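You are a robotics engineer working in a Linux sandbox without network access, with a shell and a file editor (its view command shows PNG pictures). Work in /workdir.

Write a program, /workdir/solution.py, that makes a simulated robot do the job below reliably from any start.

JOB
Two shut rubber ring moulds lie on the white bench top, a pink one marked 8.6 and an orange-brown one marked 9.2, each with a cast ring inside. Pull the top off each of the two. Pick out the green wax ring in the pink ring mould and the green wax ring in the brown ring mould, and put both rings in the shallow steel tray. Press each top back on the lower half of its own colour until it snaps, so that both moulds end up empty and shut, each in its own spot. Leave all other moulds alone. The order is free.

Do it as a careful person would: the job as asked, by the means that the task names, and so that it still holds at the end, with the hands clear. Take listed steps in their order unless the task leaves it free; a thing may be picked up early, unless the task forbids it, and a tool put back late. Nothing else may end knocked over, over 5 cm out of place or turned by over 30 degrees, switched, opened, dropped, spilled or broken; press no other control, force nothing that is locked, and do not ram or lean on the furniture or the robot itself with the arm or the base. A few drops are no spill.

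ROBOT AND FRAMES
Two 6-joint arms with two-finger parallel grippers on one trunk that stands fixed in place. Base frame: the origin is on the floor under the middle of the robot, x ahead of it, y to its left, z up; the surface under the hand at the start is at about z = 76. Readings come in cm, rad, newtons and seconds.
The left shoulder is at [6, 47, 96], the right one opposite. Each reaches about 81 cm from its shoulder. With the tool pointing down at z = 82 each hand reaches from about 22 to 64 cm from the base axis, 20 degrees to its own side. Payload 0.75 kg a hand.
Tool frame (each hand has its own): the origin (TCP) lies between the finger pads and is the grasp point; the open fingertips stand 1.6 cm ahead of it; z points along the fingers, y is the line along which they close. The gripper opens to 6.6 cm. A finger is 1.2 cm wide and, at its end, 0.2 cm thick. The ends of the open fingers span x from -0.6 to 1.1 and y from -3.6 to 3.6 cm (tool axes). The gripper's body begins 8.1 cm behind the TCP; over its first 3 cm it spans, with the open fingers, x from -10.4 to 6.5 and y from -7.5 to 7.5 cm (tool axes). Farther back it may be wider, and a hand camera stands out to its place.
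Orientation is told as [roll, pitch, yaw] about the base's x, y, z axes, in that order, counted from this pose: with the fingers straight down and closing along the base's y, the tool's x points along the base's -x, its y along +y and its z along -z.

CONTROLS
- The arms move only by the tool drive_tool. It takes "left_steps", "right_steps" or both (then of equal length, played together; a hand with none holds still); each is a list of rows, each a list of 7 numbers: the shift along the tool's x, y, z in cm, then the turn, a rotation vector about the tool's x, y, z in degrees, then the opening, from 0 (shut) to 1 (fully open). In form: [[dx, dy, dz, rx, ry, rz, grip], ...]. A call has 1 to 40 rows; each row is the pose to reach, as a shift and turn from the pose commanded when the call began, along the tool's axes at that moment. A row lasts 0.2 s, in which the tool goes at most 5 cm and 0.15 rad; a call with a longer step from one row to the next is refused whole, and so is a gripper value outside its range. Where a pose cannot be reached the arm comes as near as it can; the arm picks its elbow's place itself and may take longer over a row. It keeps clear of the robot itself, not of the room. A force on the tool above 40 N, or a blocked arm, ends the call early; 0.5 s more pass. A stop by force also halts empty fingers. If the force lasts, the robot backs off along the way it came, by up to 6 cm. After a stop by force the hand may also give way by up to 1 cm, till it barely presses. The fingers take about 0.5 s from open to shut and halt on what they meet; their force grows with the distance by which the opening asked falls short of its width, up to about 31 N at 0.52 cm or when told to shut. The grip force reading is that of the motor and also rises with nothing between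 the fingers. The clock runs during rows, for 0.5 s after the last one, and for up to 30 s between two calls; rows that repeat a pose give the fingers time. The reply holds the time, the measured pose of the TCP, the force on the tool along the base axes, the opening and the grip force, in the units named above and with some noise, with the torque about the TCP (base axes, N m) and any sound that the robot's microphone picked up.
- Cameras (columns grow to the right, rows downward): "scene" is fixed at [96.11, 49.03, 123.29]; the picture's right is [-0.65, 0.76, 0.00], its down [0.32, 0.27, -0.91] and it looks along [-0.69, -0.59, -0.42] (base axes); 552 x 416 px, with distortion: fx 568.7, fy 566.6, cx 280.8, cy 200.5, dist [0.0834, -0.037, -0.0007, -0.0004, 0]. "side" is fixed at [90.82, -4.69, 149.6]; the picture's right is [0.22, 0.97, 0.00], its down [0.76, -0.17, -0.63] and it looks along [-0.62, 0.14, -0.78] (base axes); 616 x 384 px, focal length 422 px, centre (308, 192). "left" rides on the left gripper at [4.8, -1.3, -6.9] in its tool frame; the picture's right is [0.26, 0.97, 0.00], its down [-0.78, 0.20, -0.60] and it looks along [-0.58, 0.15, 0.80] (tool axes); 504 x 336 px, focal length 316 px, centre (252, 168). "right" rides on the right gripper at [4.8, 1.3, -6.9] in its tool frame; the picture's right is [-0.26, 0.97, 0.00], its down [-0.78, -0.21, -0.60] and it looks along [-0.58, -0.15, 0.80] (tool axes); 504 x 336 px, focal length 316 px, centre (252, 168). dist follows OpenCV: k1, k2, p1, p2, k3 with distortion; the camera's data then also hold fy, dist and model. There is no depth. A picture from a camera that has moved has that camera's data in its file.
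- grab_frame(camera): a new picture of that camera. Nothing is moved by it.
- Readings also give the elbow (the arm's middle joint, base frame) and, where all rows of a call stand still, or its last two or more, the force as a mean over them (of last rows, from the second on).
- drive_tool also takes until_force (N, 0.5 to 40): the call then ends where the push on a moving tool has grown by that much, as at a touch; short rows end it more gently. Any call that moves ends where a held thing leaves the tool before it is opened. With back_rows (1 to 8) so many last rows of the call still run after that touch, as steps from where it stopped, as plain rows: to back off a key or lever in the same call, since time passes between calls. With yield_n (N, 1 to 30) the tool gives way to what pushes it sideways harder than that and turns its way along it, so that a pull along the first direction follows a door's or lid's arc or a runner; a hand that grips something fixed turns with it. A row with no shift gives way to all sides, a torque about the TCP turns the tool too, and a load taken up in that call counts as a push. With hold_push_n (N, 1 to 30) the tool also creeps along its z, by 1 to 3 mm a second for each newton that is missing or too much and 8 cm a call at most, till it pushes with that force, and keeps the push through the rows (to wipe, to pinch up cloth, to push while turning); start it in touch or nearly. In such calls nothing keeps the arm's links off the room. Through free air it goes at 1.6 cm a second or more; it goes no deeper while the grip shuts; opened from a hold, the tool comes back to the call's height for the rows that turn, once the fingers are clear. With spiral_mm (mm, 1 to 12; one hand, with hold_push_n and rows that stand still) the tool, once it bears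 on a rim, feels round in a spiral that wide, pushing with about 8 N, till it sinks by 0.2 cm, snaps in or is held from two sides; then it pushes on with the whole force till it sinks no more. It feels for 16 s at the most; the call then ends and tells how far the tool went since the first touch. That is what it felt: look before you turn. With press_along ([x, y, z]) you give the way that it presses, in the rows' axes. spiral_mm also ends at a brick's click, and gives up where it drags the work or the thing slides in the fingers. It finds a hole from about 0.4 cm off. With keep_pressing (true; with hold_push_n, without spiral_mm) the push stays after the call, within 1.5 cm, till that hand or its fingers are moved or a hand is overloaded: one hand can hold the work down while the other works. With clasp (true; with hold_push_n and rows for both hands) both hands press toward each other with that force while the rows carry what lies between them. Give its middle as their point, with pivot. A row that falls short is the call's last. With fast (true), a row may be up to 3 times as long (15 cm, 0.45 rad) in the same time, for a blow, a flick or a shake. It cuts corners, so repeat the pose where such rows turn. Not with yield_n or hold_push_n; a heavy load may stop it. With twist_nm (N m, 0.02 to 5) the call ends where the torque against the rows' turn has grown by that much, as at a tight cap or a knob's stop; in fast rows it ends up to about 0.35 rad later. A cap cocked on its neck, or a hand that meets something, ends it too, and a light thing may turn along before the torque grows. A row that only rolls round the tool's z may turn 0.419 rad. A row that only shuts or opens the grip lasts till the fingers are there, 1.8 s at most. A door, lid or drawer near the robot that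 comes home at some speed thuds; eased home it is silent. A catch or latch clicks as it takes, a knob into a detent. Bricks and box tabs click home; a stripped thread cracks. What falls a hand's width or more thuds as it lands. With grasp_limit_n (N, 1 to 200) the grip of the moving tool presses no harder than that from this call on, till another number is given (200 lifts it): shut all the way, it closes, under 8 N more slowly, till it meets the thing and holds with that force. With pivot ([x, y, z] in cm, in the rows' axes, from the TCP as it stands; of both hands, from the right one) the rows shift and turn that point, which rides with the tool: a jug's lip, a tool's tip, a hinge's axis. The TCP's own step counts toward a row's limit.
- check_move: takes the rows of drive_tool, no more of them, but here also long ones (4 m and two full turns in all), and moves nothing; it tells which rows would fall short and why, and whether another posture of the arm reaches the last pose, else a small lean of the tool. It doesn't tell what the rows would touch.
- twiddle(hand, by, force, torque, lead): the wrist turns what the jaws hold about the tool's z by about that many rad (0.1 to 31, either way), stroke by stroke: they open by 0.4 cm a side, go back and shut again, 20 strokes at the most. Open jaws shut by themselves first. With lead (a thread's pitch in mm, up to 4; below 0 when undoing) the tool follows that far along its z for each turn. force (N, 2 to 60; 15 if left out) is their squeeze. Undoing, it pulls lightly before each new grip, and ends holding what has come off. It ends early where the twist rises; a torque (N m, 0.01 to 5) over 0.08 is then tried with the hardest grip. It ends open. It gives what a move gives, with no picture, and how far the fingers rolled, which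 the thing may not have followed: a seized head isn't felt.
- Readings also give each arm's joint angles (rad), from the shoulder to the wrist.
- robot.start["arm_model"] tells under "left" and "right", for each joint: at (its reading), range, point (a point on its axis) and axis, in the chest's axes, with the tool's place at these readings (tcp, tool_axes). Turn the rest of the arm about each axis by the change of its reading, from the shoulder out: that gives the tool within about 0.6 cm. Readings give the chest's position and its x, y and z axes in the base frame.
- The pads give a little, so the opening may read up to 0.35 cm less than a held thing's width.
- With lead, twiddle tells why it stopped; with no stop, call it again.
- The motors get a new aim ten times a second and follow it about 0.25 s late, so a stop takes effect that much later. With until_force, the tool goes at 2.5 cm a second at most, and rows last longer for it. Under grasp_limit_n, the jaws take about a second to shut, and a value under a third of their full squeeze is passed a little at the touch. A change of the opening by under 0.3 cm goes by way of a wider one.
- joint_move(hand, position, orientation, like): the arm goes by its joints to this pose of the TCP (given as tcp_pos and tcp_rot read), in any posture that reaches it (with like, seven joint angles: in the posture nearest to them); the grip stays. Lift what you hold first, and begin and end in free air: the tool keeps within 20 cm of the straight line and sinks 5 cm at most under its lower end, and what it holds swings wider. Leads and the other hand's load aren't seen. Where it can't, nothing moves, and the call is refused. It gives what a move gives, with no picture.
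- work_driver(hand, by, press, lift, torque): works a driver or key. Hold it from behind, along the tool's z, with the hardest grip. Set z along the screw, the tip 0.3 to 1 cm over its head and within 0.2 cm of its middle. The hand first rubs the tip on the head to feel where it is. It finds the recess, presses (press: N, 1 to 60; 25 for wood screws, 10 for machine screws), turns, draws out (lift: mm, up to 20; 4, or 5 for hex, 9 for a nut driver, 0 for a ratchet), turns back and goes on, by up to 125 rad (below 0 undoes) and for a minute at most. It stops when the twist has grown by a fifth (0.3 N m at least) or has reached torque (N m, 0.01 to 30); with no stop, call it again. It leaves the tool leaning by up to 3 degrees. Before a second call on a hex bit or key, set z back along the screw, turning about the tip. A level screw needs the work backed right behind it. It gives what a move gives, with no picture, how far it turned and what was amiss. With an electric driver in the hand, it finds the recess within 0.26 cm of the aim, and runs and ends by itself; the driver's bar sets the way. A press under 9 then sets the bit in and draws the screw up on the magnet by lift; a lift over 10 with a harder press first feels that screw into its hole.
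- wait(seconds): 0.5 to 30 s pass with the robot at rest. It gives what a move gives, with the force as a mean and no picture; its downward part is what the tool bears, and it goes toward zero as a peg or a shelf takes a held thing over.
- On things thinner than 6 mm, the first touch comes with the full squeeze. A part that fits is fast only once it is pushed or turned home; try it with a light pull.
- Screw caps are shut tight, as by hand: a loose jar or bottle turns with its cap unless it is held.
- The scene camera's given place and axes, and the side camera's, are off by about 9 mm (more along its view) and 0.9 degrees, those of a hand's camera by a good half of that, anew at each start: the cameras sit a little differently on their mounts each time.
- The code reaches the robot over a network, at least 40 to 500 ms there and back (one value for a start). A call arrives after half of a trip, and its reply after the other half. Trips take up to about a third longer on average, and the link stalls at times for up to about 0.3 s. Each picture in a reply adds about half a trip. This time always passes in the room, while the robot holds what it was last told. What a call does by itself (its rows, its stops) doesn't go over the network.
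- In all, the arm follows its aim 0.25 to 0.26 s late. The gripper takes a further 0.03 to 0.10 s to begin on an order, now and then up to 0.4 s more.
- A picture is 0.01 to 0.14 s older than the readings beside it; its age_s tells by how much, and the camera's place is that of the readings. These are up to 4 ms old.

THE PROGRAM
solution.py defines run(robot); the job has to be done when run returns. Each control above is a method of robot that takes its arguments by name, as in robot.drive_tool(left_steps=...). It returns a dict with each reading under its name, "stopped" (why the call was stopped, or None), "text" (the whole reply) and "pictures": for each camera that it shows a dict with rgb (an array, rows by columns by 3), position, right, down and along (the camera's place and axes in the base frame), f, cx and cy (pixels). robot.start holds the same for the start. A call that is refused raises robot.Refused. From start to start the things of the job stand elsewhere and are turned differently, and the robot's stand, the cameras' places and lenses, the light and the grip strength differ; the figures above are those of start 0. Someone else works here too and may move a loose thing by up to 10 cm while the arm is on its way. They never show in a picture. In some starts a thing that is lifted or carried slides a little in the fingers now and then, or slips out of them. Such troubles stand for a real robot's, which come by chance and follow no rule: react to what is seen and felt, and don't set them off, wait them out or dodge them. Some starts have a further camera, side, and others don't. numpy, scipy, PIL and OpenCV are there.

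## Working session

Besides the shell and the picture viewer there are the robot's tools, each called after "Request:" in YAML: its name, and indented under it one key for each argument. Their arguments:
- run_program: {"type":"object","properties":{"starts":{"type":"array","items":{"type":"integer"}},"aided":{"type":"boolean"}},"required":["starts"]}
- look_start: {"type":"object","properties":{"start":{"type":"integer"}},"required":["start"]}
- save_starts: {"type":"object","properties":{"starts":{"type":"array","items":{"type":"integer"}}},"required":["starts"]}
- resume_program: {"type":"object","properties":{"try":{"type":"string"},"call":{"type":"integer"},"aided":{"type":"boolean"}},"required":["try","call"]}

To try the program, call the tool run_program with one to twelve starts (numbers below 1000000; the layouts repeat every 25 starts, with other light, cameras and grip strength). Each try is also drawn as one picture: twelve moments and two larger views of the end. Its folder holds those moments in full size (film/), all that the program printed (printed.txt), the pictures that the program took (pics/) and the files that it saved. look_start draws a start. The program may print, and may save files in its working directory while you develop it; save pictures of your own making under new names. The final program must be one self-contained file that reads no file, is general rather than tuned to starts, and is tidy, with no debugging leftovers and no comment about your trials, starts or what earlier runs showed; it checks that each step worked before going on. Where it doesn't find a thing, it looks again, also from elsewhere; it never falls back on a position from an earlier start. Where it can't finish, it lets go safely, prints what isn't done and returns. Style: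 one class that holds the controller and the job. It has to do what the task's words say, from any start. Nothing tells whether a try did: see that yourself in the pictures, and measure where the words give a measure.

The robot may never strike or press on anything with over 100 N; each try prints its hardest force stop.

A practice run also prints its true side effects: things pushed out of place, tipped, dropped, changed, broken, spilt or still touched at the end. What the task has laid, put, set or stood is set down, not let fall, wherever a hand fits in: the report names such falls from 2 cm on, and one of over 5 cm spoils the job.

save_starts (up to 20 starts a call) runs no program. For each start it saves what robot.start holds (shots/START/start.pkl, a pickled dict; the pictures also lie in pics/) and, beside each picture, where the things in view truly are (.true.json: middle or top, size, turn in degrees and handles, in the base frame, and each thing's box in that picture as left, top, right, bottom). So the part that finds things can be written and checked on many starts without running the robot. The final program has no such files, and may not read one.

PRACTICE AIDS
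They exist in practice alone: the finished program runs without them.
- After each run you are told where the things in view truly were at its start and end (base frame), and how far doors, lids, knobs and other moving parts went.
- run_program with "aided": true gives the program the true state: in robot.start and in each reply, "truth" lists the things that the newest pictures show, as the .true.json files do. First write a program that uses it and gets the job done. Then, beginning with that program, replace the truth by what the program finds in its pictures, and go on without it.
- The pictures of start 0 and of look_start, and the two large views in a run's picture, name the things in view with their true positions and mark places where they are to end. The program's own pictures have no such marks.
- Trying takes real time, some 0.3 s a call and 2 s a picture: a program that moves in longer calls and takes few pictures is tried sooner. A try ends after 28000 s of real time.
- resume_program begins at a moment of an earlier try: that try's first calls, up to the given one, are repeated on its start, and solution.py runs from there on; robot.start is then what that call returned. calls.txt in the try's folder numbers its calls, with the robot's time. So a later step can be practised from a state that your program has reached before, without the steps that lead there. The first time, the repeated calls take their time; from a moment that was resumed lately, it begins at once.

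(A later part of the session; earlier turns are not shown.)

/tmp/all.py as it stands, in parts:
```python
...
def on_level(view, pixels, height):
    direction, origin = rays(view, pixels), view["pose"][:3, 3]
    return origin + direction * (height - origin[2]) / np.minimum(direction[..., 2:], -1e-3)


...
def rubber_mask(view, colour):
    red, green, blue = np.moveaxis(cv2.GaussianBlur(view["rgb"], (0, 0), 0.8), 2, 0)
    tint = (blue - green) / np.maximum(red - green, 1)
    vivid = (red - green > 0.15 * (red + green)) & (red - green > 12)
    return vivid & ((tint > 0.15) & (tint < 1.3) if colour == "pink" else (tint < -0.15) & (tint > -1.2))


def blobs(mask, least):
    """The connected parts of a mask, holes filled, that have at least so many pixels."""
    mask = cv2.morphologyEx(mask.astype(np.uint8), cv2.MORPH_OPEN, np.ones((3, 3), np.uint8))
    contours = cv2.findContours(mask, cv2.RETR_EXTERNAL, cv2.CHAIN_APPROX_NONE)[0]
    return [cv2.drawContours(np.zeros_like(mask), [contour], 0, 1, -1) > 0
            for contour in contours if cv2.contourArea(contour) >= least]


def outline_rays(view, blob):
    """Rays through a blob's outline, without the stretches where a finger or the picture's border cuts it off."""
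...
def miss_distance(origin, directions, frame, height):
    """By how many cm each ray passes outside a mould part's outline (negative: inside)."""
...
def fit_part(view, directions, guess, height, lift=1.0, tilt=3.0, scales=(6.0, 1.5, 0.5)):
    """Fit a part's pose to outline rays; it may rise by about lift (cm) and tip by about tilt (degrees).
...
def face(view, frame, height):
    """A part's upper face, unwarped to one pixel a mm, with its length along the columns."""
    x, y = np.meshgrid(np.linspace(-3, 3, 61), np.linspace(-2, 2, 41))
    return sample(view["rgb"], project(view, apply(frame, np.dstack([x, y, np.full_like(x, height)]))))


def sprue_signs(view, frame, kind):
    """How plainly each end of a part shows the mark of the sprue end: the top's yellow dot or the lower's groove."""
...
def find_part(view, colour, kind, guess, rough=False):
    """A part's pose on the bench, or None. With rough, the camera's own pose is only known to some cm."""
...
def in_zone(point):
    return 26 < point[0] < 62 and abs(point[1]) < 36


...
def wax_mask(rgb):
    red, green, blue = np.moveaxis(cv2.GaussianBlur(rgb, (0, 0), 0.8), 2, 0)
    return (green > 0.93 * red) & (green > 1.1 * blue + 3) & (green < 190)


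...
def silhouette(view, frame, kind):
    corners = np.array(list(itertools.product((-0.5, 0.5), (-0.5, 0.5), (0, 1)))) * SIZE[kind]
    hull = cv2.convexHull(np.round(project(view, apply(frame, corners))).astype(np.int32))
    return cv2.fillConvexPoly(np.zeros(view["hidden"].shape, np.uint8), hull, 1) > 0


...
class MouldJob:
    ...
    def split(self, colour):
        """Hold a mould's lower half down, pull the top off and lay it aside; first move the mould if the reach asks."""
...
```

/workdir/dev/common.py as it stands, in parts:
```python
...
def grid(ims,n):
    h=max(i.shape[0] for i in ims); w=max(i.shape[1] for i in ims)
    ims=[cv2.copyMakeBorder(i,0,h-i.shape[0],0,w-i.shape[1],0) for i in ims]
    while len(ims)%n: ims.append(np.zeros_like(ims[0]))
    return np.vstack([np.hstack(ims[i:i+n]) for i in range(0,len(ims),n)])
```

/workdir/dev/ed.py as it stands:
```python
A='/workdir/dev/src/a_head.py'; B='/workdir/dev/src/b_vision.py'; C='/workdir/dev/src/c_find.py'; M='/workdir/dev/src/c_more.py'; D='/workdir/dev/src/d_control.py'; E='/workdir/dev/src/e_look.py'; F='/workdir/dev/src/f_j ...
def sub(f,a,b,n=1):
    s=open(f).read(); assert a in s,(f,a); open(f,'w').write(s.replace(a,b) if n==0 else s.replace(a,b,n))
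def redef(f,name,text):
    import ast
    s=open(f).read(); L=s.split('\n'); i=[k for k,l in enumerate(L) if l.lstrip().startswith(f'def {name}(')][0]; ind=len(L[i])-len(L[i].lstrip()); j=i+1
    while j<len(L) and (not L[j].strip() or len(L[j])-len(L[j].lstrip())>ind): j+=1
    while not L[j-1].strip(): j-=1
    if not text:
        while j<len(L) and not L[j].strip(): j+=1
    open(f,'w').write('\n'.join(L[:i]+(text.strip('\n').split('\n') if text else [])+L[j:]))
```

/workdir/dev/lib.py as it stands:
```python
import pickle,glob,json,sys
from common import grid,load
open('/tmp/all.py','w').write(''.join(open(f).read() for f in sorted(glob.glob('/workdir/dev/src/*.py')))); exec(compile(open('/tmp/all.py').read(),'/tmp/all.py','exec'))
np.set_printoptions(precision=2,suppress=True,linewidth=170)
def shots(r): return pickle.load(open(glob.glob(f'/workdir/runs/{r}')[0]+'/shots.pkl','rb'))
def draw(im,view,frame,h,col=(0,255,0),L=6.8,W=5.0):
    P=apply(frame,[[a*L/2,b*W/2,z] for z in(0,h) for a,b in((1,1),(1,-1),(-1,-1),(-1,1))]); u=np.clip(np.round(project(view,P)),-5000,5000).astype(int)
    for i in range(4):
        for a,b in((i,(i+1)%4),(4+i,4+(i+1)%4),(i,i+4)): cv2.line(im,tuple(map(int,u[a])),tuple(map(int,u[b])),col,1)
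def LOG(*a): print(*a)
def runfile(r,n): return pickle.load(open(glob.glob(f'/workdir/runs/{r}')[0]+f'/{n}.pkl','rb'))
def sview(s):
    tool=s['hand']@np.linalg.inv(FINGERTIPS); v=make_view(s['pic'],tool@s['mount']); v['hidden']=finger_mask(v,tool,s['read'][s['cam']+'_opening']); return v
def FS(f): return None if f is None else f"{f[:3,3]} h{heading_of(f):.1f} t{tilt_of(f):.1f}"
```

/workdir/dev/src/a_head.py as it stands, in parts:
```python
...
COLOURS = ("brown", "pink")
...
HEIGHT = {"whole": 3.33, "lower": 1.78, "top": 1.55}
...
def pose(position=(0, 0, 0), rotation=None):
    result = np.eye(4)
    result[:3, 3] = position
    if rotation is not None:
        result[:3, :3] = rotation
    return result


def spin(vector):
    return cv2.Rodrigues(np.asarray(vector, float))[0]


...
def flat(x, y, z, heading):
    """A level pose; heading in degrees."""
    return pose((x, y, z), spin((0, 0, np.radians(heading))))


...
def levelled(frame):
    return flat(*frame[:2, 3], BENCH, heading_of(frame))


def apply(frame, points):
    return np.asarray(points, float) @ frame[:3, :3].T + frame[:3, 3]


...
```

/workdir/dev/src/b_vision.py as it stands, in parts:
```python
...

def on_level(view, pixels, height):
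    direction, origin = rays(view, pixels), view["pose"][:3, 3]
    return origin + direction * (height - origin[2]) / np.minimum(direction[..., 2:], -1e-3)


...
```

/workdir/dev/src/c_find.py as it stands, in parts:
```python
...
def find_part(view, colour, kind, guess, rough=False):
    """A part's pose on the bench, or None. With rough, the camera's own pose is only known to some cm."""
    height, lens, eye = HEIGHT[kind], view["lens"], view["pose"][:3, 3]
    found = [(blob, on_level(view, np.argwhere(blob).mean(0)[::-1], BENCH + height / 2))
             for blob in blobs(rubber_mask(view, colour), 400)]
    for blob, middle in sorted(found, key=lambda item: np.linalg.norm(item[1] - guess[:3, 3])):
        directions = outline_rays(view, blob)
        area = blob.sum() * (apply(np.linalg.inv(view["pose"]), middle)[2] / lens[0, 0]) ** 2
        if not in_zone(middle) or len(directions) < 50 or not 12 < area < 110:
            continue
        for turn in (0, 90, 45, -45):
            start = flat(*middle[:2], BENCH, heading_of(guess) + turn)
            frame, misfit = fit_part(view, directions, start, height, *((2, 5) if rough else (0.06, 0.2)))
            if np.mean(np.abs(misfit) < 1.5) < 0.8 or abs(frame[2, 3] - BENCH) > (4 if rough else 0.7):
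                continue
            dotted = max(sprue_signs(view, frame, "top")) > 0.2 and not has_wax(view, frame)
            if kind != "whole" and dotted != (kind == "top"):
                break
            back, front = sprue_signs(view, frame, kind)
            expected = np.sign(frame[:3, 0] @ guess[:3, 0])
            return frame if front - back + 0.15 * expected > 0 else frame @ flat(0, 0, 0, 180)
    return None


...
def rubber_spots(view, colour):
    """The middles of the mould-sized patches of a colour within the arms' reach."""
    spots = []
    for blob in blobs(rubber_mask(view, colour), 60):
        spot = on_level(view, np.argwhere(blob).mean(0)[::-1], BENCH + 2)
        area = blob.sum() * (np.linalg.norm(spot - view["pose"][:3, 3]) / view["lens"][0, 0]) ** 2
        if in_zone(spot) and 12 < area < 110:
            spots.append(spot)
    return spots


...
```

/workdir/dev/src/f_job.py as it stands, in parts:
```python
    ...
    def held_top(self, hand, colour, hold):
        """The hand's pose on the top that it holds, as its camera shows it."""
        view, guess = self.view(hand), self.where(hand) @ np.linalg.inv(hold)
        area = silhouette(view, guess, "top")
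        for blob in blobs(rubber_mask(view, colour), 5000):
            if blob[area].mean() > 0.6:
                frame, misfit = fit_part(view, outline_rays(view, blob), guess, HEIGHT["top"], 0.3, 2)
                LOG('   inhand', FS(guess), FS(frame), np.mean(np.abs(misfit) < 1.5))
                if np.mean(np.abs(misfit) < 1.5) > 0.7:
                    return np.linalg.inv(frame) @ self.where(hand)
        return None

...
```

```bash
cd /workdir; grep -h calib runs/01[67]*/log.txt | sed 's/array//g; s/np.float64//g; s/\(\.[0-9][0-9]\)[0-9]*/\1/g' | cut -c1-220; awk '/STEP pink move_ring/{n++} n==1' runs/017_start111/log.txt | head -22| cut -c1-140; echo; awk '/STEP pink shut/{n++} n==1||n==3' runs/017_start115/log.txt | grep -v -E "picture|park|stock|CHECK|set_down" | cut -c1-140
```

```text
calib 10 0.07 {'left': ([-0.03,  0.52, -0.79,  0.41,  1.47, -1.32]), 'right': ([ 0.52,  0.22, -0.09, -2.12,  1.28,  2.44])} {'brown': (([39.73, -0.15, 76.  ]), (90.34)), 'pink': (([39.77, 13.83, 76.  ]), (0.28))}
calib 10 0.09 {'left': ([-0.69,  0.41, -0.95,  2.55, -0.13, -2.03]), 'right': ([-0.86, -0.43,  0.63,  1.13, -0.58, -0.63])} {'brown': (([45.28, -5.23, 76.  ]), (89.64)), 'pink': (([45.4,  8.7, 76. ]), (-0.26))}
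calib 10 0.10 {'left': ([ 1.19,  0.29, -0.16, -3.25,  0.32, -0.42]), 'right': ([ 0.35, -0.01,  0.06, -0.88,  0.49,  2.32])} {'brown': (([39.8 , -4.93, 76.  ]), (90.06)), 'pink': (([39.83,  9.08, 76.  ]), (-0.15))}
calib 10 0.08 {'left': ([ 0.72,  0.57, -0.41, -2.27,  1.23,  2.25]), 'right': ([-0.18, -0.17,  0.36,  0.16,  0.93,  2.15])} {'brown': (([39.52, -0.02, 76.  ]), (89.96)), 'pink': (([39.58, 13.98, 76.  ]), (-0.27))}
calib 10 0.09 {'left': ([ 0.23,  0.38, -0.76, -0.81,  0.21,  0.13]), 'right': ([-0.31,  0.18, -0.04,  0.79, -0.92, -2.76])} {'brown': (([40.33,  0.14, 76.  ]), (89.94)), 'pink': (([40.33, 14.13, 76.  ]), (-0.09))}
calib 10 0.04 {'left': ([-0.45,  0.72, -0.86,  0.21,  1.13,  1.8 ]), 'right': ([-0.75, -0.03, -0.05,  2.09,  0.16, -2.78])} {'brown': (([40.13,  0.16, 76.  ]), (90.11)), 'pink': (([40.08, 14.12, 76.  ]), (0.23))}
calib 10 0.07 {'left': ([-1.11,  0.45, -0.68,  1.61,  2.26, -2.06]), 'right': ([-0.01,  0.08, -0.  ,  0.71, -0.59,  5.58])} {'brown': (([40.  ,  0.19, 76.  ]), (90.53)), 'pink': (([39.92, 14.13, 76.  ]), (0.46))}
calib 10 0.09 {'left': ([-0.37,  0.33, -0.26, -1.27,  1.83,  1.84]), 'right': ([-0.21,  0.12, -0.25,  2.  , -0.99,  0.69])} {'brown': (([40.04,  0.49, 76.  ]), (90.73)), 'pink': (([39.88, 14.46, 76.  ]), (0.69))}
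calib 10 0.11 {'left': ([ 1.  ,  0.35, -0.53, -1.94, -0.8 , -1.67]), 'right': ([-0.55,  0.15,  0.2 ,  0.29,  0.69, -2.46])} {'brown': (([39.96, -5.12, 76.  ]), (89.16)), 'pink': (([40.11,  8.9 , 76.  ]), (-0.80))}
calib 10 0.04 {'left': ([-1.82,  0.43, -1.07,  3.83, -1.22,  3.17]), 'right': ([-0.32,  0.15, -0.34,  0.87, -3.52,  0.55])} {'brown': (([41.37,  0.09, 76.  ]), (90.22)), 'pink': (([41.32, 14.02, 76.  ]), (0.26))}
calib 10 0.08 {'left': ([ 1.91,  0.11,  0.14, -3.28, -1.68,  1.98]), 'right': ([-0.3 , -0.02,  0.46, -1.5 ,  1.94, -0.57])} {'brown': (([39.75, -0.43, 76.  ]), (89.46)), 'pink': (([39.97, 13.59, 76.  ]), (-0.46))}
calib 10 0.04 {'left': ([ 0.15,  0.17, -0.29, -0.86,  1.57, -0.84]), 'right': ([ 0.8 ,  0.09, -0.  , -1.44, -0.23,  1.87])} {'brown': (([39.81, -4.86, 76.  ]), (90.35)), 'pink': (([39.77,  9.12, 76.  ]), (0.37))}
calib 10 0.05 {'left': ([-1.08,  0.21, -0.28,  1.69, -0.01, -2.49]), 'right': ([ 0.23,  0.14, -0.16, -0.09, -1.65, -0.95])} {'brown': (([40.47,  0.16, 76.  ]), (90.34)), 'pink': (([40.39, 14.1 , 76.  ]), (0.55))}
STEP pink move_ring
CHECKPOINT c133 223.1 call 133
227.6 move_ring/seek_tray/look_at/travel right [ 54.54 -23.09  99.14] [82. 15.] err [-0.11 -0.13  0.03] 0.4 F[-23.6, -8.2, -8.3] o 6.57  
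   picture 24 right
tray [57.54 -0.63 76.  ] h8.0 t0.0 0.79826367
231.7 move_ring/travel left [33.65 11.8  83.51] [46.  0.] err [ 0.22 -0.03  0.6 ] 0.5 F[-9.1, 13.4, 0.6] o 6.61  
      T wax ring [34.6, 14.3, 77.6] yaw -45.0 tilt 4 z [76.9, 78.3]
   picture 25 left
   ring [35.34 13.51 77.78] h48.0 t0.0 0.23977315
   sight pink lower [35.17 13.47 76.07] h44.8 t0.1
233.3 grip left (3.4,) -> 3.36 gf 0.0 at [33.95 11.79 84.19] 
234.5 move_ring/settle left [35.31 13.61 78.85] [45.  0.] err [ 0.26 -0.02  0.52] 0.7 F[0.4, -2.0, 5.5] o 3.36  
235.3 move_ring/settle left [35.31 13.61 78.85] [45.  0.] err [0.15 0.08 0.4 ] 0.5 F[-8.7, 11.3, 2.4] o 3.36  
236.1 move_ring/settle left [35.31 13.61 78.85] [45.  0.] err [0.15 0.01 0.35] 0.3 F[-5.3, 5.8, 3.9] o 3.36  
237.0 move_ring/settle left [35.31 13.61 78.85] [45.  0.] err [ 0.18 -0.    0.34] 0.4 F[1.8, -1.3, 3.8] o 3.36  
237.8 move_ring/settle left [35.31 13.61 78.85] [45.  0.] err [ 0.17 -0.01  0.33] 0.4 F[-2.4, 3.1, 4.8] o 3.36  
239.5 move_ring left [35.31 13.61 77.75] [45.  0.] err [ 0.22 -0.01  0.48] 0.7 F[2.5, -0.9, 6.5] o 3.36  
240.7 grip left (0,) -> 0.49 gf 0.0 at [35.58 13.7  78.24] 
TROUBLE move_ring the fingers have missed the ring of the pink mould
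244.0 clear_hands/let_go/park/travel right [ 34.   -34.01  92.  ] [30.  0.] err [-0.08  0.03 -0.09] 0.3 F[13.1, 4.5, 0.7] o 6.57  
245.2 grip left (3.4,) -> 3.38 gf 0.0 at [35.6  13.85 78.16] 
246.5 clear_hands/let_go left [35.52 13.8  82.16] [45.  1.] err [ 0.13 -0.13  0.35] 0.5 F[0.7, 1.2, -9.6] o 3.38  

STEP pink shut
355.9 shut/approach/travel left [39.64  8.91 85.02] [-150.  -26.] err [-0.28  0.04 -0.77] 1.0 F[11.2, -16.6, -5.0] o 6.58  
   sight pink lower [38.85  9.09 75.99] h29.5 t0.0
358.5 shut/approach/travel left [37.75 17.13 83.18] [-149.  -26.] err [-0.34  0.08 -0.7 ] 1.0 F[9.1, -15.8, -5.9] o 6.58  
   sight pink top [37.1 17.  76. ] h29.9 t0.0
360.0 shut/clamp/settle left [36.93 16.9  78.22] [-150.  -26.] err [-0.5   0.15 -0.56] 1.0 F[1.5, -3.2, 6.0] o 6.58  
361.0 shut/clamp/settle left [36.93 16.9  78.22] [-150.  -26.] err [-0.34  0.09 -0.56] 0.7 F[-2.1, 0.3, -6.9] o 6.58  
361.9 shut/clamp/settle left [36.93 16.9  78.22] [-150.  -26.] err [-0.27 -0.01 -0.41] 0.6 F[-1.4, 3.3, -8.6] o 6.58  
362.9 shut/clamp/settle left [36.93 16.9  78.22] [-150.  -26.] err [-0.24 -0.04 -0.36] 0.6 F[3.1, -3.7, -6.4] o 6.58  
363.8 shut/clamp/settle left [36.93 16.9  78.22] [-150.  -26.] err [-0.24 -0.03 -0.34] 0.6 F[-0.8, 1.5, -7.0] o 6.58  
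365.0 shut/clamp/settle left [36.93 16.9  76.72] [-150.  -26.] err [-0.31 -0.12 -0.39] 0.9 F[-1.7, 0.3, 6.7] o 6.58  
365.9 shut/clamp/settle left [36.93 16.9  76.72] [-150.  -26.] err [-0.29 -0.04 -0.36] 0.6 F[7.0, -10.0, -7.3] o 6.58  
367.0 shut/clamp/settle left [36.93 16.9  76.72] [-150.  -26.] err [-0.28  0.05 -0.31] 0.8 F[-0.3, -0.9, -6.2] o 6.58  
367.9 shut/clamp/settle left [36.93 16.9  76.72] [-150.  -26.] err [-0.29  0.   -0.3 ] 0.9 F[0.7, -2.8, -5.9] o 6.58  
368.9 shut/clamp/settle left [36.93 16.9  76.72] [-150.  -26.] err [-0.29 -0.02 -0.29] 0.8 F[6.3, -11.1, -5.4] o 6.58  
370.3 grip left (0,) -> 4.95 gf 26.3 at [36.59 16.84 76.43] 
      T mould top [37.4, 17.0, 76.8] yaw -60.0 tilt 0 z [76.0, 77.6]
372.2 shut/carry left [36.59 16.84 79.59] [-150.  -25.] err [-0.44 -0.12 -0.69] 1.1 F[0.1, -0.3, -10.1] o 4.95  
      T mould top [36.9, 16.9, 79.2] yaw -60.0 tilt 1 z [78.4, 80.1]
373.8 shut/carry left [37.2  11.6  79.59] [-150.  -26.] err [-0.41 -0.09 -0.56] 1.2 F[-7.1, 15.5, 1.3] o 4.95  
      T mould top [37.6, 11.6, 79.4] yaw -61.0 tilt 0 z [78.6, 80.2]
   lower in view 6550 0.8451908396946565
375.7 shut left [38.68  8.99 79.49] [-150.  -26.] err [-0.4  -0.05 -0.62] 1.0 F[-9.9, 17.4, 1.3] o 4.95  
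      T mould top [39.0, 9.1, 79.3] yaw -61.0 tilt 0 z [78.5, 80.1]
   inhand [38.44  9.04 78.16] h29.4 t0.9 [38.66  9.15 78.41] h28.9 t0.4 0.9733333333333334
377.0 shut/settle left [38.47  8.87 78.79] [-150.  -25.] err [-0.21 -0.05 -0.37] 0.8 F[-9.9, 18.3, 6.0] o 4.95  
      T ring mould [39.2, 9.0, 77.0] yaw -60.0 tilt 0 z [76.0, 78.1]
      T mould top [39.0, 8.9, 78.8] yaw -61.0 tilt 0 z [78.0, 79.6]
378.0 shut/settle left [38.47  8.87 78.79] [-150.  -25.] err [-0.22 -0.08 -0.35] 0.6 F[9.8, -17.2, -3.9] o 4.95  
      T mould top [39.0, 8.9, 78.8] yaw -60.0 tilt 0 z [78.0, 79.6]
378.9 shut/settle left [38.47  8.87 78.79] [-150.  -25.] err [-0.31  0.17 -0.33] 0.8 F[-2.0, 5.4, -6.1] o 4.95  
      T ring mould [39.2, 9.0, 77.0] yaw -60.0 tilt 0 z [76.0, 78.0]
      T mould top [38.9, 9.1, 78.9] yaw -60.0 tilt 0 z [78.1, 79.7]
379.9 shut/settle left [38.47  8.87 78.79] [-150.  -25.] err [-0.2  -0.09 -0.06] 0.6 F[-1.4, 3.0, -5.1] o 4.95  
      T mould top [39.0, 8.9, 79.1] yaw -60.0 tilt 0 z [78.3, 79.9]
380.9 shut/settle left [38.47  8.87 78.79] [-150.  -25.] err [-0.31 -0.08 -0.32] 0.7 F[8.1, -15.6, -5.1] o 4.95  
      T mould top [38.9, 8.9, 78.8] yaw -60.0 tilt 0 z [78.0, 79.7]
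381.9 shut left [38.47  8.87 78.59] [-150.  -25.] err [-0.3  -0.11 -0.14] 0.7 F[2.6, -5.3, 0.5] o 4.95  
      T mould top [38.9, 8.9, 78.8] yaw -60.0 tilt 1 z [78.0, 79.7]
382.8 shut left [38.47  8.87 78.39] [-150.  -25.] err [-0.28 -0.11  0.02] 0.3 F[-8.4, 15.3, 8.2] o 4.95  
      T mould top [38.9, 8.9, 78.8] yaw -60.0 tilt 0 z [78.0, 79.6]
383.8 shut left [38.47  8.87 78.19] [-150.  -25.] err [-0.27 -0.12  0.21] 0.5 F[-9.5, 12.9, 12.9] o 4.95  
      T mould top [38.9, 8.8, 78.8] yaw -61.0 tilt 0 z [78.0, 79.6]
385.3 stay left 6 at [38.17  8.73 78.39] F[0.5, 3.9, 7.0] 
386.6 stay left 10 at [38.14  8.73 78.38] F[1.6, 3.3, 13.1] 
      T ring mould [39.1, 9.0, 77.0] yaw -60.0 tilt 0 z [76.0, 78.0]
      T mould top [38.9, 8.8, 78.8] yaw -61.0 tilt 1 z [78.0, 79.6]
388.0 stay left 14 at [38.11  8.72 78.37] F[9.2, -8.1, 16.5] 
      T mould top [38.9, 8.8, 78.8] yaw -60.0 tilt 1 z [77.9, 79.6]
389.4 stay left 18 at [38.07  8.68 78.33] F[11.7, -11.4, 20.6] 
      T mould top [38.8, 8.8, 78.8] yaw -60.0 tilt 3 z [77.8, 79.7]
390.7 shut/press left [38.07  8.68 79.43] [-150.  -23.] err [-0.37  0.12 -0.8 ] 1.2 F[2.0, -0.8, -8.3] o 4.97  
      T ring mould [38.9, 9.0, 77.0] yaw -61.0 tilt 0 z [76.0, 78.0]
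      T mould top [38.5, 8.9, 79.0] yaw -60.0 tilt 3 z [78.0, 80.0]
392.0 shut/press left [36.84 10.86 79.42] [-150.  -23.] err [-0.47 -0.02 -0.73] 1.5 F[9.0, -18.5, -6.9] o 4.97  
      T mould top [37.2, 11.0, 79.0] yaw -60.0 tilt 4 z [78.0, 80.1]
   lower in view 7957 0.7315571195174061
      T mould top [36.7, 11.2, 79.0] yaw -60.0 tilt 5 z [77.9, 80.1]
      T mould top [32.9, 15.0, 79.2] yaw -60.0 tilt 1 z [78.3, 80.0]
      T mould top [32.7, 15.0, 76.9] yaw -60.0 tilt 1 z [76.0, 77.7]
398.2 stay left 0 at [31.65 14.96 76.46] F[0.1, 4.0, -4.8] 
      T mould top [32.4, 15.1, 76.9] yaw -60.0 tilt 2 z [76.0, 77.7]
399.6 grip left (6.6,) -> 6.59 gf 0.0 at [31.14 15.02 76.37] 
      T mould top [32.4, 15.1, 76.8] yaw -60.0 tilt 0 z [76.0, 77.5]
TROUBLE shut the pink top has not snapped on
402.2 clear_hands/let_go left [29.47 14.01 84.03] [-150.  -22.] err [-0.43 -0.02  0.07] 1.1 F[0.8, 0.9, -9.3] o 6.59  
STEP pink shut
471.5 shut/approach/travel left [38.95  9.32 84.99] [-151.  -26.] err [-0.57 -0.09 -0.03] 1.5 F[1.7, -3.3, 5.7] o 6.62  
   sight pink lower [38.54  9.12 75.98] h28.8 t0.0
474.0 shut/approach/travel left [32.42 15.34 83.06] [-154.  -26.] err [-0.47 -0.15  0.08] 1.3 F[8.0, -14.4, -4.6] o 6.62  
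   sight pink top [31.9  15.33 75.98] h26.9 t0.0
475.6 shut/clamp/settle left [31.72 15.24 78.2 ] [-153.  -26.] err [-0.45 -0.06  0.34] 1.3 F[2.3, -3.1, 5.9] o 6.62  
476.5 shut/clamp/settle left [31.72 15.24 78.2 ] [-153.  -26.] err [-0.47  0.06  0.14] 1.1 F[1.4, -4.3, 5.0] o 6.62  
477.4 shut/clamp/settle left [31.72 15.24 78.2 ] [-153.  -26.] err [-0.48  0.08  0.14] 1.2 F[-5.4, 12.6, 2.9] o 6.62  
478.4 shut/clamp/settle left [31.72 15.24 78.2 ] [-153.  -26.] err [-0.47  0.06  0.15] 1.2 F[-4.7, 12.5, 3.9] o 6.62  
479.3 shut/clamp/settle left [31.72 15.24 78.2 ] [-153.  -26.] err [-0.46  0.04  0.15] 1.2 F[-4.5, 12.8, 3.9] o 6.62  
480.5 shut/clamp/settle left [31.72 15.24 76.7 ] [-153.  -26.] err [-0.59 -0.01  1.01] 1.4 F[-2.1, 5.9, 5.2] o 6.62  
481.6 shut/clamp/settle left [31.72 15.24 76.7 ] [-153.  -26.] err [-0.73  0.02  0.97] 1.8 F[-2.3, 5.5, 5.6] o 6.62  
482.7 shut/clamp/settle left [31.72 15.24 76.7 ] [-153.  -26.] err [-0.78  0.05  0.95] 2.1 F[-4.9, 8.1, 5.2] o 6.62  
484.0 shut/clamp/settle left [31.72 15.24 76.7 ] [-153.  -26.] err [-0.9  -0.01  0.85] 2.2 F[1.1, -3.6, 3.3] o 6.62  
485.1 shut/clamp/settle left [31.72 15.24 76.7 ] [-153.  -26.] err [-0.91  0.15  0.88] 2.4 F[-4.1, 8.3, 4.7] o 6.62  
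486.4 grip left (0,) -> 0.0 gf 13.4 at [29.93 15.66 77.78] 
      T mould top [31.2, 17.7, 76.8] yaw -69.0 tilt 0 z [76.0, 77.5]
TROUBLE shut the left hand has missed the mould
487.8 grip left (3.4,) -> 3.41 gf 0.0 at [29.   16.13 78.03] 
489.1 clear_hands/let_go left [27.87 15.12 81.73] [-154.  -21.] err [-0.71 -0.19  1.08] 1.9 F[-0.3, 2.4, -9.5] o 3.41  
490.5 grip left (6.6,) -> 6.58 gf 0.1 at [26.43 15.14 83.21] 
```

```bash
cd /workdir; grep "park/travel left" runs/017_start115/log.txt | cut -c1-120; grep "park/travel left" runs/017_start108/log.txt | cut -c1-120;  for s in 112 116 108 110; do echo == $s; grep -A4 -E "grip (left|right) \(0,\) -> 2\." runs/017_start$s/log.txt | grep -v TROUBLE | cut -c1-125; done
```

```text
7.4 prepare/fit_cameras/park/travel left [34.02 34.   92.  ] [-30.   0.] err [ 0.01 -0.22  0.03] 0.4 F[0.5, -2.1, 7.9] o
43.2 prepare/fit_joints/look_at/park/travel left [34.02 34.   92.  ] [-30.   0.] err [-0.15 -0.09  0.01] 0.1 F[13.2, -7.
105.3 split/park/travel left [34.02 34.   92.  ] [-30.   0.] err [ 0.02  0.06 -0.02] 0.1 F[12.9, -7.1, 0.3] o 6.59  
149.4 move_ring/park/travel left [34.02 34.   92.  ] [-30.   0.] err [-0.13 -0.09 -0.01] 0.1 F[13.1, -7.2, -0.1] o 6.59 
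262.8 split/park/travel left [34.02 34.   92.  ] [-30.   0.] err [-0.27 -0.17 -0.45] 0.9 F[13.3, -7.1, -0.4] o 6.59  
307.9 split/park/travel left [34.02 34.   92.  ] [-30.   0.] err [-0.33 -0.12 -0.41] 0.9 F[12.7, -8.5, 0.2] o 6.56  
407.9 clear_hands/let_go/park/travel left [34.02 34.   92.  ] [-30.   0.] err [-0.17 -0.01  0.16] 1.2 F[13.1, -7.4, 0.1]
463.6 clear_hands/let_go/park/travel left [34.02 34.   92.  ] [-30.   0.] err [-0.27 -0.1   0.21] 1.5 F[13.5, -8.0, 0.2]
496.4 clear_hands/let_go/park/travel left [34.02 34.   92.  ] [-30.   0.] err [-0.3  -0.35  1.15] 1.9 F[9.9, -6.0, -1.5]
530.0 clear_hands/let_go/park/travel left [34.02 34.   92.  ] [-30.   0.] err [-0.33 -0.1   1.18] 2.4 F[12.0, -6.1, -1.4
564.1 clear_hands/let_go/park/travel left [34.02 34.   92.  ] [-30.   0.] err [-0.43 -0.21  1.14] 2.4 F[10.5, -6.4, -2.9
620.8 clear_hands/let_go/park/travel left [34.02 34.   92.  ] [-30.   0.] err [-0.2  -0.32  1.27] 2.0 F[12.8, -7.5, 0.9]
650.7 clear_hands/let_go/park/travel left [34.02 34.   92.  ] [-30.   0.] err [-0.23 -0.27  1.29] 1.9 F[12.7, -7.2, 0.8]
684.1 clear_hands/let_go/park/travel left [34.02 34.   92.  ] [-30.   0.] err [-0.21 -0.28  1.13] 2.1 F[10.1, -5.0, -2.9
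713.7 clear_hands/let_go/park/travel left [34.02 34.   92.  ] [-30.   0.] err [-0.22 -0.33  1.3 ] 2.2 F[13.2, -7.6, 1.1]
719.6 clear_hands/let_go/park/travel left [34.02 34.   92.  ] [-30.   0.] err [-0.29 -0.37  1.08] 2.2 F[13.6, -7.3, 1.0]
6.6 prepare/fit_cameras/park/travel left [34.01 34.01 92.  ] [-30.   0.] err [-0.12  0.03  0.08] 0.0 F[11.9, -5.3, -0.2]
38.7 prepare/fit_joints/look_at/park/travel left [34.01 34.01 92.  ] [-30.   0.] err [-0.1  -0.02  0.05] 0.2 F[11.5, -6.
89.5 split/park/travel left [34.01 34.01 92.  ] [-30.   0.] err [-0.06  0.03  0.04] 0.3 F[12.1, -7.5, 0.8] o 6.55  
177.0 split/park/travel left [34.01 34.01 92.  ] [-30.   0.] err [-0.02  0.01 -0.08] 0.2 F[11.0, -6.6, -0.7] o 6.58  
208.7 split/park/travel left [34.01 34.01 92.  ] [-30.   0.] err [-0.11  0.09  0.01] 0.3 F[12.2, -6.5, 0.9] o 6.59  
283.3 clear_hands/let_go/park/travel left [34.01 34.01 92.  ] [-30.   0.] err [-0.13  0.1   0.02] 0.3 F[11.9, -6.9, 0.5]
== 112
115.6 grip right (0,) -> 2.22 gf 12.5 at [39.42 -0.73 77.68] 
      T ring mould [39.6, -0.3, 77.0] yaw 1.0 tilt 0 z [76.0, 78.0]
      T wax ring [39.6, 0.8, 77.7] yaw 2.0 tilt 4 z [77.0, 78.4]
116.8 move_ring right [39.42 -0.73 78.48] [90. -1.] err [ 0.01 -0.09 -0.02] 0.2 F[-1.9, -3.4, -8.1] o 2.22  
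      T ring mould [39.6, -0.4, 77.0] yaw 1.0 tilt 0 z [76.0, 78.0]
--
238.7 grip left (0,) -> 2.23 gf 12.5 at [39.87 13.2  77.68] 
      T ring mould [39.8, 13.4, 77.0] yaw -46.0 tilt 0 z [76.0, 78.0]
240.4 move_ring left [39.87 13.2  78.48] [44.  0.] err [ 0.1  -0.09  0.14] 0.1 F[3.1, -3.5, 0.5] o 0.41  stopped in row 3 (le
      T ring mould [40.2, 13.8, 77.0] yaw -45.0 tilt 0 z [76.0, 78.0]
      T wax ring [41.0, 14.5, 77.6] yaw -46.0 tilt 4 z [76.9, 78.3]
--
272.2 grip left (0,) -> 2.24 gf 12.6 at [40.19 13.65 77.66] 
      T ring mould [40.2, 14.0, 77.0] yaw -45.0 tilt 0 z [76.0, 78.0]
      T wax ring [41.0, 14.8, 77.6] yaw -46.0 tilt 3 z [76.9, 78.3]
273.3 move_ring left [40.19 13.65 78.46] [44. -0.] err [-0.    0.03 -0.04] 0.2 F[-0.9, -0.2, -8.8] o 2.23  
      T ring mould [40.1, 14.1, 77.0] yaw -45.0 tilt 0 z [76.0, 78.0]
== 116
134.7 grip right (0,) -> 2.23 gf 12.0 at [40.22  0.28 77.66] 
      T wax ring [39.8, 1.0, 77.6] yaw 0.0 tilt 3 z [76.9, 78.3]
136.7 move_ring right [40.22  0.28 78.46] [92.  0.] err [0.14 0.15 0.33] 0.8 F[11.3, 16.0, -5.9] o 2.21  
      T ring mould [39.8, -0.2, 77.0] yaw 1.0 tilt 0 z [76.0, 78.0]
      T wax ring [39.9, 1.1, 78.7] yaw 0.0 tilt 3 z [78.1, 79.4]
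--
291.3 grip left (0,) -> 2.21 gf 12.2 at [40.31 13.6  77.66] 
      T ring mould [40.0, 13.6, 77.0] yaw -45.0 tilt 0 z [76.0, 78.0]
      T wax ring [40.8, 14.4, 77.6] yaw -46.0 tilt 4 z [76.9, 78.3]
293.2 move_ring left [40.31 13.6  78.46] [45. -0.] err [ 0.13 -0.08  0.07] 0.2 F[-0.8, 1.2, 0.6] o 0.34  stopped in row 3 (le
      T ring mould [41.0, 14.7, 77.0] yaw -45.0 tilt 0 z [76.0, 78.0]
--
334.1 grip left (0,) -> 2.26 gf 12.4 at [41.36 14.99 77.61] 
      T ring mould [40.9, 14.8, 77.0] yaw -44.0 tilt 0 z [76.0, 78.0]
      T wax ring [41.7, 15.6, 77.6] yaw -45.0 tilt 4 z [76.9, 78.3]
336.1 move_ring left [41.36 14.99 78.41] [46.  0.] err [ 0.02 -0.01  0.04] 0.2 F[0.9, -0.1, -8.5] o 2.2  
      T ring mould [40.8, 14.8, 77.0] yaw -44.0 tilt 0 z [76.0, 78.0]
== 108
105.0 grip left (0,) -> 2.22 gf 12.6 at [39.62  0.77 77.68] 
      T ring mould [39.7, 0.1, 77.0] yaw 1.0 tilt 0 z [76.0, 78.0]
      T wax ring [39.6, 1.2, 77.6] yaw 0.0 tilt 3 z [77.0, 78.3]
106.1 move_ring left [39.62  0.77 78.48] [-89.  -0.] err [0.08 0.04 0.1 ] 0.2 F[-2.3, 1.4, -7.4] o 2.21  
      T ring mould [39.6, 0.2, 77.0] yaw 1.0 tilt 0 z [76.0, 78.0]
--
225.4 grip left (0,) -> 2.23 gf 12.8 at [39.68 14.39 77.64] 
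      T ring mould [39.7, 13.7, 77.0] yaw -44.0 tilt 0 z [76.0, 78.0]
      T wax ring [40.4, 14.5, 77.6] yaw -45.0 tilt 4 z [76.8, 78.3]
227.1 move_ring left [39.68 14.39 78.44] [44. -0.] err [-0.02 -0.    0.03] 0.1 F[-1.2, -0.1, -8.7] o 2.19  
      T ring mould [39.6, 13.9, 77.0] yaw -44.0 tilt 0 z [76.0, 78.0]
== 110
127.5 grip right (0,) -> 2.22 gf 12.6 at [39.74 -5.18 77.63] 
      T ring mould [39.9, -5.2, 77.0] yaw 1.0 tilt 0 z [76.0, 78.0]
      T wax ring [39.8, -4.1, 77.6] yaw 0.0 tilt 4 z [76.9, 78.3]
129.4 move_ring right [39.74 -5.18 78.43] [89.  0.] err [-0.05 -0.11 -0.11] 0.3 F[-0.4, -1.6, -8.1] o 2.19  
      T ring mould [39.7, -5.4, 77.0] yaw 1.0 tilt 0 z [76.0, 78.0]
--
279.7 grip left (0,) -> 2.23 gf 12.7 at [40.04  8.74 77.7 ] 
      T ring mould [39.7, 8.8, 77.0] yaw -60.0 tilt 0 z [76.0, 78.0]
      T wax ring [40.7, 9.3, 77.6] yaw -60.0 tilt 4 z [76.9, 78.3]
281.1 move_ring left [40.04  8.74 78.5 ] [29.  0.] err [-0.04 -0.   -0.04] 0.1 F[1.6, -3.0, -8.0] o 2.22  
      T ring mould [39.6, 8.8, 77.0] yaw -60.0 tilt 0 z [76.0, 78.0]
```

```bash
cd /workdir; grep -B1 -E "^stock" runs/017_start111/log.txt | head -14 | cut -c1-200;  grep -B1 -E "^stock" runs/017_start104/log.txt | grep pic; python3 - <<'EOF'
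import sys; sys.path.insert(0,'dev')
from lib import *
a=shots('017_start111'); b=shots('017_start104')
ims=[s['pic']['rgb'][...,::-1] for s in a[16:20]+b[-4:]]
cv2.imwrite('view/s.png',cv2.resize(grid(ims,4),None,fx=.8,fy=.8,interpolation=cv2.INTER_AREA))
EOF
```

```text
   picture 16 left
stock brown {}
--
   picture 17 left
stock brown {'lower': '[41.18 -0.08 76.04] h90.3 t0.1'}
--
   picture 18 left
stock brown {'lower': '[41.26 -0.04 76.07] h90.3 t0.0', 'whole': '[33.16  3.01 76.  ] h90.7 t0.0'}
--
   picture 19 right
stock brown {'lower': '[41.32  0.05 76.  ] h90.2 t0.0', 'whole': '[33.16  3.01 76.  ] h90.7 t0.0', 'top': '[33.31  2.35 75.94] h90.7 t0.1'}
--
   picture 20 left
stock brown {'lower': '[41.32  0.05 76.  ] h90.2 t0.0', 'whole': '[33.16  3.01 76.  ] h90.7 t0.0', 'top': '[33.3   2.16 75.97] h90.6 t0.0'}
   picture 27 left
   picture 28 left
   picture 29 left
   picture 30 left
```

View /workdir/view/s.png

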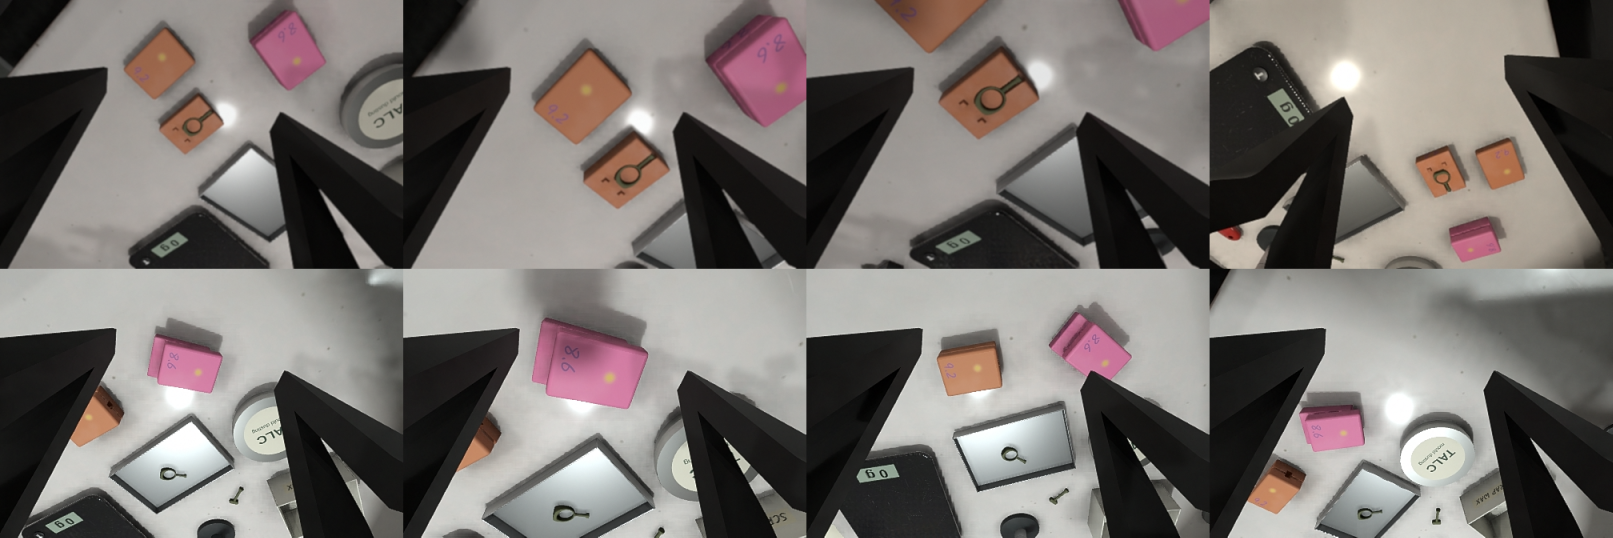

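```bash
cd /workdir/dev; cat > t11.py <<'EOF'
from lib import *
a=shots('017_start111')
for i in (16,17):
    v=sview(a[i])
    for b in blobs(rubber_mask(v,'brown'),400):
        for kind in('top','lower'):
            m=on_level(v,np.argwhere(b).mean(0)[::-1],77); d=outline_rays(v,b)
            for pr in((.06,.2),(.3,1)):
                f,e=fit_part(v,d,flat(*m[:2],76,90),HEIGHT[kind],*pr); print(i,kind,len(d),FS(f),round(np.mean(abs(e)<1.5),2),np.round(sprue_signs(v,f,'top'),2),wax_mask(face(v,f,1.78)).sum())
# dots
for r in ('017_start102','017_start108','017_start110','017_start116'):
    for s in shots(r):
        if s['tag'].endswith('shut/approach'):
            v=sview(s)
            for c in COLOURS:
                if (c,'top') in s['place'] and np.linalg.norm(s['place'][c,'top'][:2,3]-s['hand'][:2,3])<3:
                    f=find_part(v,c,'top',s['place'][c,'top']); p=face(v,f,1.55); y=cv2.GaussianBlur(p[...,1]/(p[...,0]+1),(0,0),2)[10:31,30:55]; k=np.unravel_index(y.argmax(),y.shape)
                    print(r,c,k[1]/10,k[0]/10-1,p[k[0]+10,k[1]+30],p[k[0]+20,k[1]+30])
EOF
python3 t11.py
```

```text
16 top 163 [41.36 -0.21 75.99] h90.8 t0.0 0.71 [0.51 0.51] 42
16 top 163 [41.68 -0.49 75.33] h90.6 t0.5 0.79 [0.46 0.51] 42
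16 lower 163 [41.26 -0.13 75.98] h90.4 t0.0 0.71 [0.54 0.51] 44
16 lower 163 [41.3  -0.17 75.89] h90.5 t0.3 0.71 [0.54 0.51] 43
16 top 188 [33.33  2.11 75.89] h90.9 t0.1 0.73 [0.02 0.32] 0
16 top 188 [33.38  1.9  75.28] h90.7 t0.6 0.97 [0.02 0.32] 0
16 lower 188 [33.34  2.19 75.9 ] h90.6 t0.1 0.72 [0.02 0.32] 0
16 lower 188 [33.38  1.88 75.  ] h90.7 t0.5 0.96 [0.02 0.33] 0
17 top 227 [41.11 -0.07 76.23] h90.5 t0.2 0.99 [0.66 0.56] 84
17 top 227 [41.    0.03 76.49] h90.9 t1.8 0.99 [0.66 0.53] 82
17 lower 227 [41.18 -0.08 76.04] h90.3 t0.1 0.99 [0.66 0.55] 91
17 lower 227 [41.17 -0.07 76.06] h90.5 t0.5 0.99 [0.66 0.55] 92
17 top 257 [33.31  2.08 75.84] h90.9 t0.1 0.59 [0.02 0.35] 0
17 top 257 [33.48  1.9  75.4 ] h90.8 t0.5 0.9 [0.02 0.32] 0
17 lower 257 [33.26  2.15 75.78] h90.8 t0.0 0.58 [0.02 0.36] 0
17 lower 257 [33.51  1.87 75.1 ] h90.9 t0.5 0.89 [0.02 0.34] 0
017_start102 brown 1.0 0.5 [119.3  102.91  55.05] [152.72 101.98  76.37]
017_start102 pink 1.0 0.0 [166.39 145.24  86.76] [169.01  96.96 131.37]
017_start108 brown 0.9 0.5 [134.23 116.79  62.17] [147.38  99.11  74.14]
017_start108 pink 1.0 -0.09999999999999998 [158.45 137.03  80.76] [108.88  60.56  82.92]
017_start110 brown 0.9 0.5 [128.7  111.92  61.62] [117.45  79.53  59.05]
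017_start110 pink 0.9 0.0 [144.04 124.68  72.75] [138.79  78.46 106.41]
017_start116 brown 0.9 0.5 [123.03 105.53  57.28] [151.73 101.58  76.25]
017_start116 pink 1.0 -0.09999999999999998 [169.83 147.98  88.03] [112.59  63.1   85.14]
```

```bash
cd /workdir/dev; python3 - <<'EOF'
from ed import *
redef(B,'fit_part','''def fit_part(outlines, guess, height, lift, tilt, scales=(6.0, 1.5, 0.5)):
    """Fit a part's pose to (view, outline rays) pairs; it may rise by about lift (cm) and tip by about tilt (degrees).

    Blur may move the whole outline in or out by a pixel or so. Returns the pose and each ray's misfit in pixels."""
    middle = apply(guess, (0, 0, height / 2))
    freedom = np.array([8, 8, lift, np.radians(tilt), np.radians(tilt), 2, 0.5])

    def moved(change):
        return pose(guess[:3, 3] + change[:3], spin(change[3:6]) @ guess[:3, :3])

    def pixels_off(change):
        return 1.5 * np.tanh(change[6]) + np.concatenate([
            miss_distance(view["pose"][:3, 3], directions, moved(change), height) * pixels_per_cm(view, middle)
            for view, directions in outlines])

    def misfit(change, scale):
        off = pixels_off(change) / scale
        return np.r_[0.5 * np.sign(off) * np.sqrt(np.log1p(off ** 2)), change / freedom]

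    change = np.zeros(7)
    for scale in scales:
        change = least_squares(misfit, change, args=(scale,), x_scale=(1, 1, 1, 0.2, 0.2, 0.2, 5), max_nfev=25,
                               ftol=1e-5).x
    return moved(change), pixels_off(change)
''')
sub(B,'def on_level(','''def pixels_per_cm(view, point):
    return view["lens"][0, 0] / np.linalg.norm(point - view["pose"][:3, 3])


def on_level(''')
sub(C,'fit_part(view, directions, start,','fit_part([(view, directions)], start,')
sub(C,'''area = blob.sum() * (np.linalg.norm(spot - view["pose"][:3, 3]) / view["lens"][0, 0]) ** 2
        if in_zone(spot) and 12 < area < 110:''','''if in_zone(spot) and 12 < blob.sum() / pixels_per_cm(view, spot) ** 2 < 110:''')
sub(F,'fit_part(view, outline_rays(view, blob), guess,','fit_part([(view, outline_rays(view, blob))], guess,')
EOF
cat > t12.py <<'EOF'
from lib import *
import re,os
P=[];res={}
for d in sorted(glob.glob('/workdir/runs/01[67]_*')):
    r=d.split('/')[-1]; S=shots(r); n=None
    for l in open(d+'/log.txt'):
        w=l.split()
        if w[:1]==['picture']: n=int(w[1])
        if w[:1]==['sight'] and w[3]!='None' and 'fit_joints' not in S[n]['tag']:
            c,k=w[1:3]; v=sview(S[n]); f=find_part(v,c,k,S[n]['place'][c,k])
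            if f is None: print('NONE',r,n,c,k); continue
            b=max(blobs(rubber_mask(v,c),400),key=lambda b:(b&silhouette(v,f,k)).sum())
            f2,e=fit_part([(v,outline_rays(v,b))],levelled(f),HEIGHT[k],.06,.2); res.setdefault(k,[]).append((np.mean(abs(e)<1.5),f[2,3]-76))
            if k=='lower': P.append((c,'shut' not in S[n]['tag'],face(v,f,1.9),r,n,sprue_signs(v,f,k)))
for k in res: a=np.array(res[k]); print(k,len(a),np.sort(a[:,0])[:6],a[:,1].mean(),a[:,1].std())
pickle.dump(P,open('/tmp/P.pkl','wb'))
seen=set(); Q=[]
for p in sorted(P,key=lambda p:p[:2]):
    if (p[0],p[1],p[3]) not in seen: seen.add((p[0],p[1],p[3])); Q.append(p)
cv2.imwrite('/workdir/view/s.png',cv2.resize(grid([np.clip(p[2][...,::-1],0,255).astype(np.uint8) for p in Q],10),None,fx=2.4,fy=2.4))
for c in COLOURS:
  for full in(0,1):
    for a,b in((.93,3),(.85,2),(.8,1)):
        o=[]
        for p in P:
            if p[:2]==(c,full):
                R,G,Bl=np.moveaxis(cv2.GaussianBlur(p[2],(0,0),.8),2,0); o.append(((G>a*R)&(G>1.1*Bl+b)).sum())
        print(c,full,a,np.percentile(o,[0,10,50,90,100]))
    print('  sprue',np.percentile([p[5][1]-p[5][0] for p in P if p[:2]==(c,full)],[0,10,50,100]))
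EOF
python3 t12.py
```

```text
whole 88 [0.9  0.9  0.92 0.94 0.94 0.94] -0.013406732093939378 0.02606647564848248
lower 80 [0.86 0.86 0.87 0.87 0.87 0.87] 0.01739383350421484 0.022552789651872733
top 32 [0.88 0.89 0.9  0.92 0.92 0.92] -0.0022036678126422515 0.029225410828095242
brown 0 0.93 [0. 0. 0. 0. 0.]
brown 0 0.85 [0. 0. 0. 0. 0.]
brown 0 0.8 [0. 0. 0. 0. 0.]
  sprue [0.21 0.34 0.46 0.69]
brown 1 0.93 [106.  120.4 138.  151.4 154. ]
brown 1 0.85 [174.  187.8 199.  228.8 239. ]
brown 1 0.8 [222.  230.6 244.  273.6 285. ]
  sprue [0.71 0.72 0.78 0.86]
pink 0 0.93 [0. 0. 0. 0. 0.]
pink 0 0.85 [0. 0. 0. 0. 0.]
pink 0 0.8 [0. 0. 0. 0. 0.]
  sprue [0.17 0.21 0.58 0.96]
pink 1 0.93 [ 89.   92.4 103.  118.  131. ]
pink 1 0.85 [122.  126.  142.  166.4 172. ]
pink 1 0.8 [135.  139.  157.  184.8 199. ]
  sprue [0.69 0.74 0.78 1.03]
```

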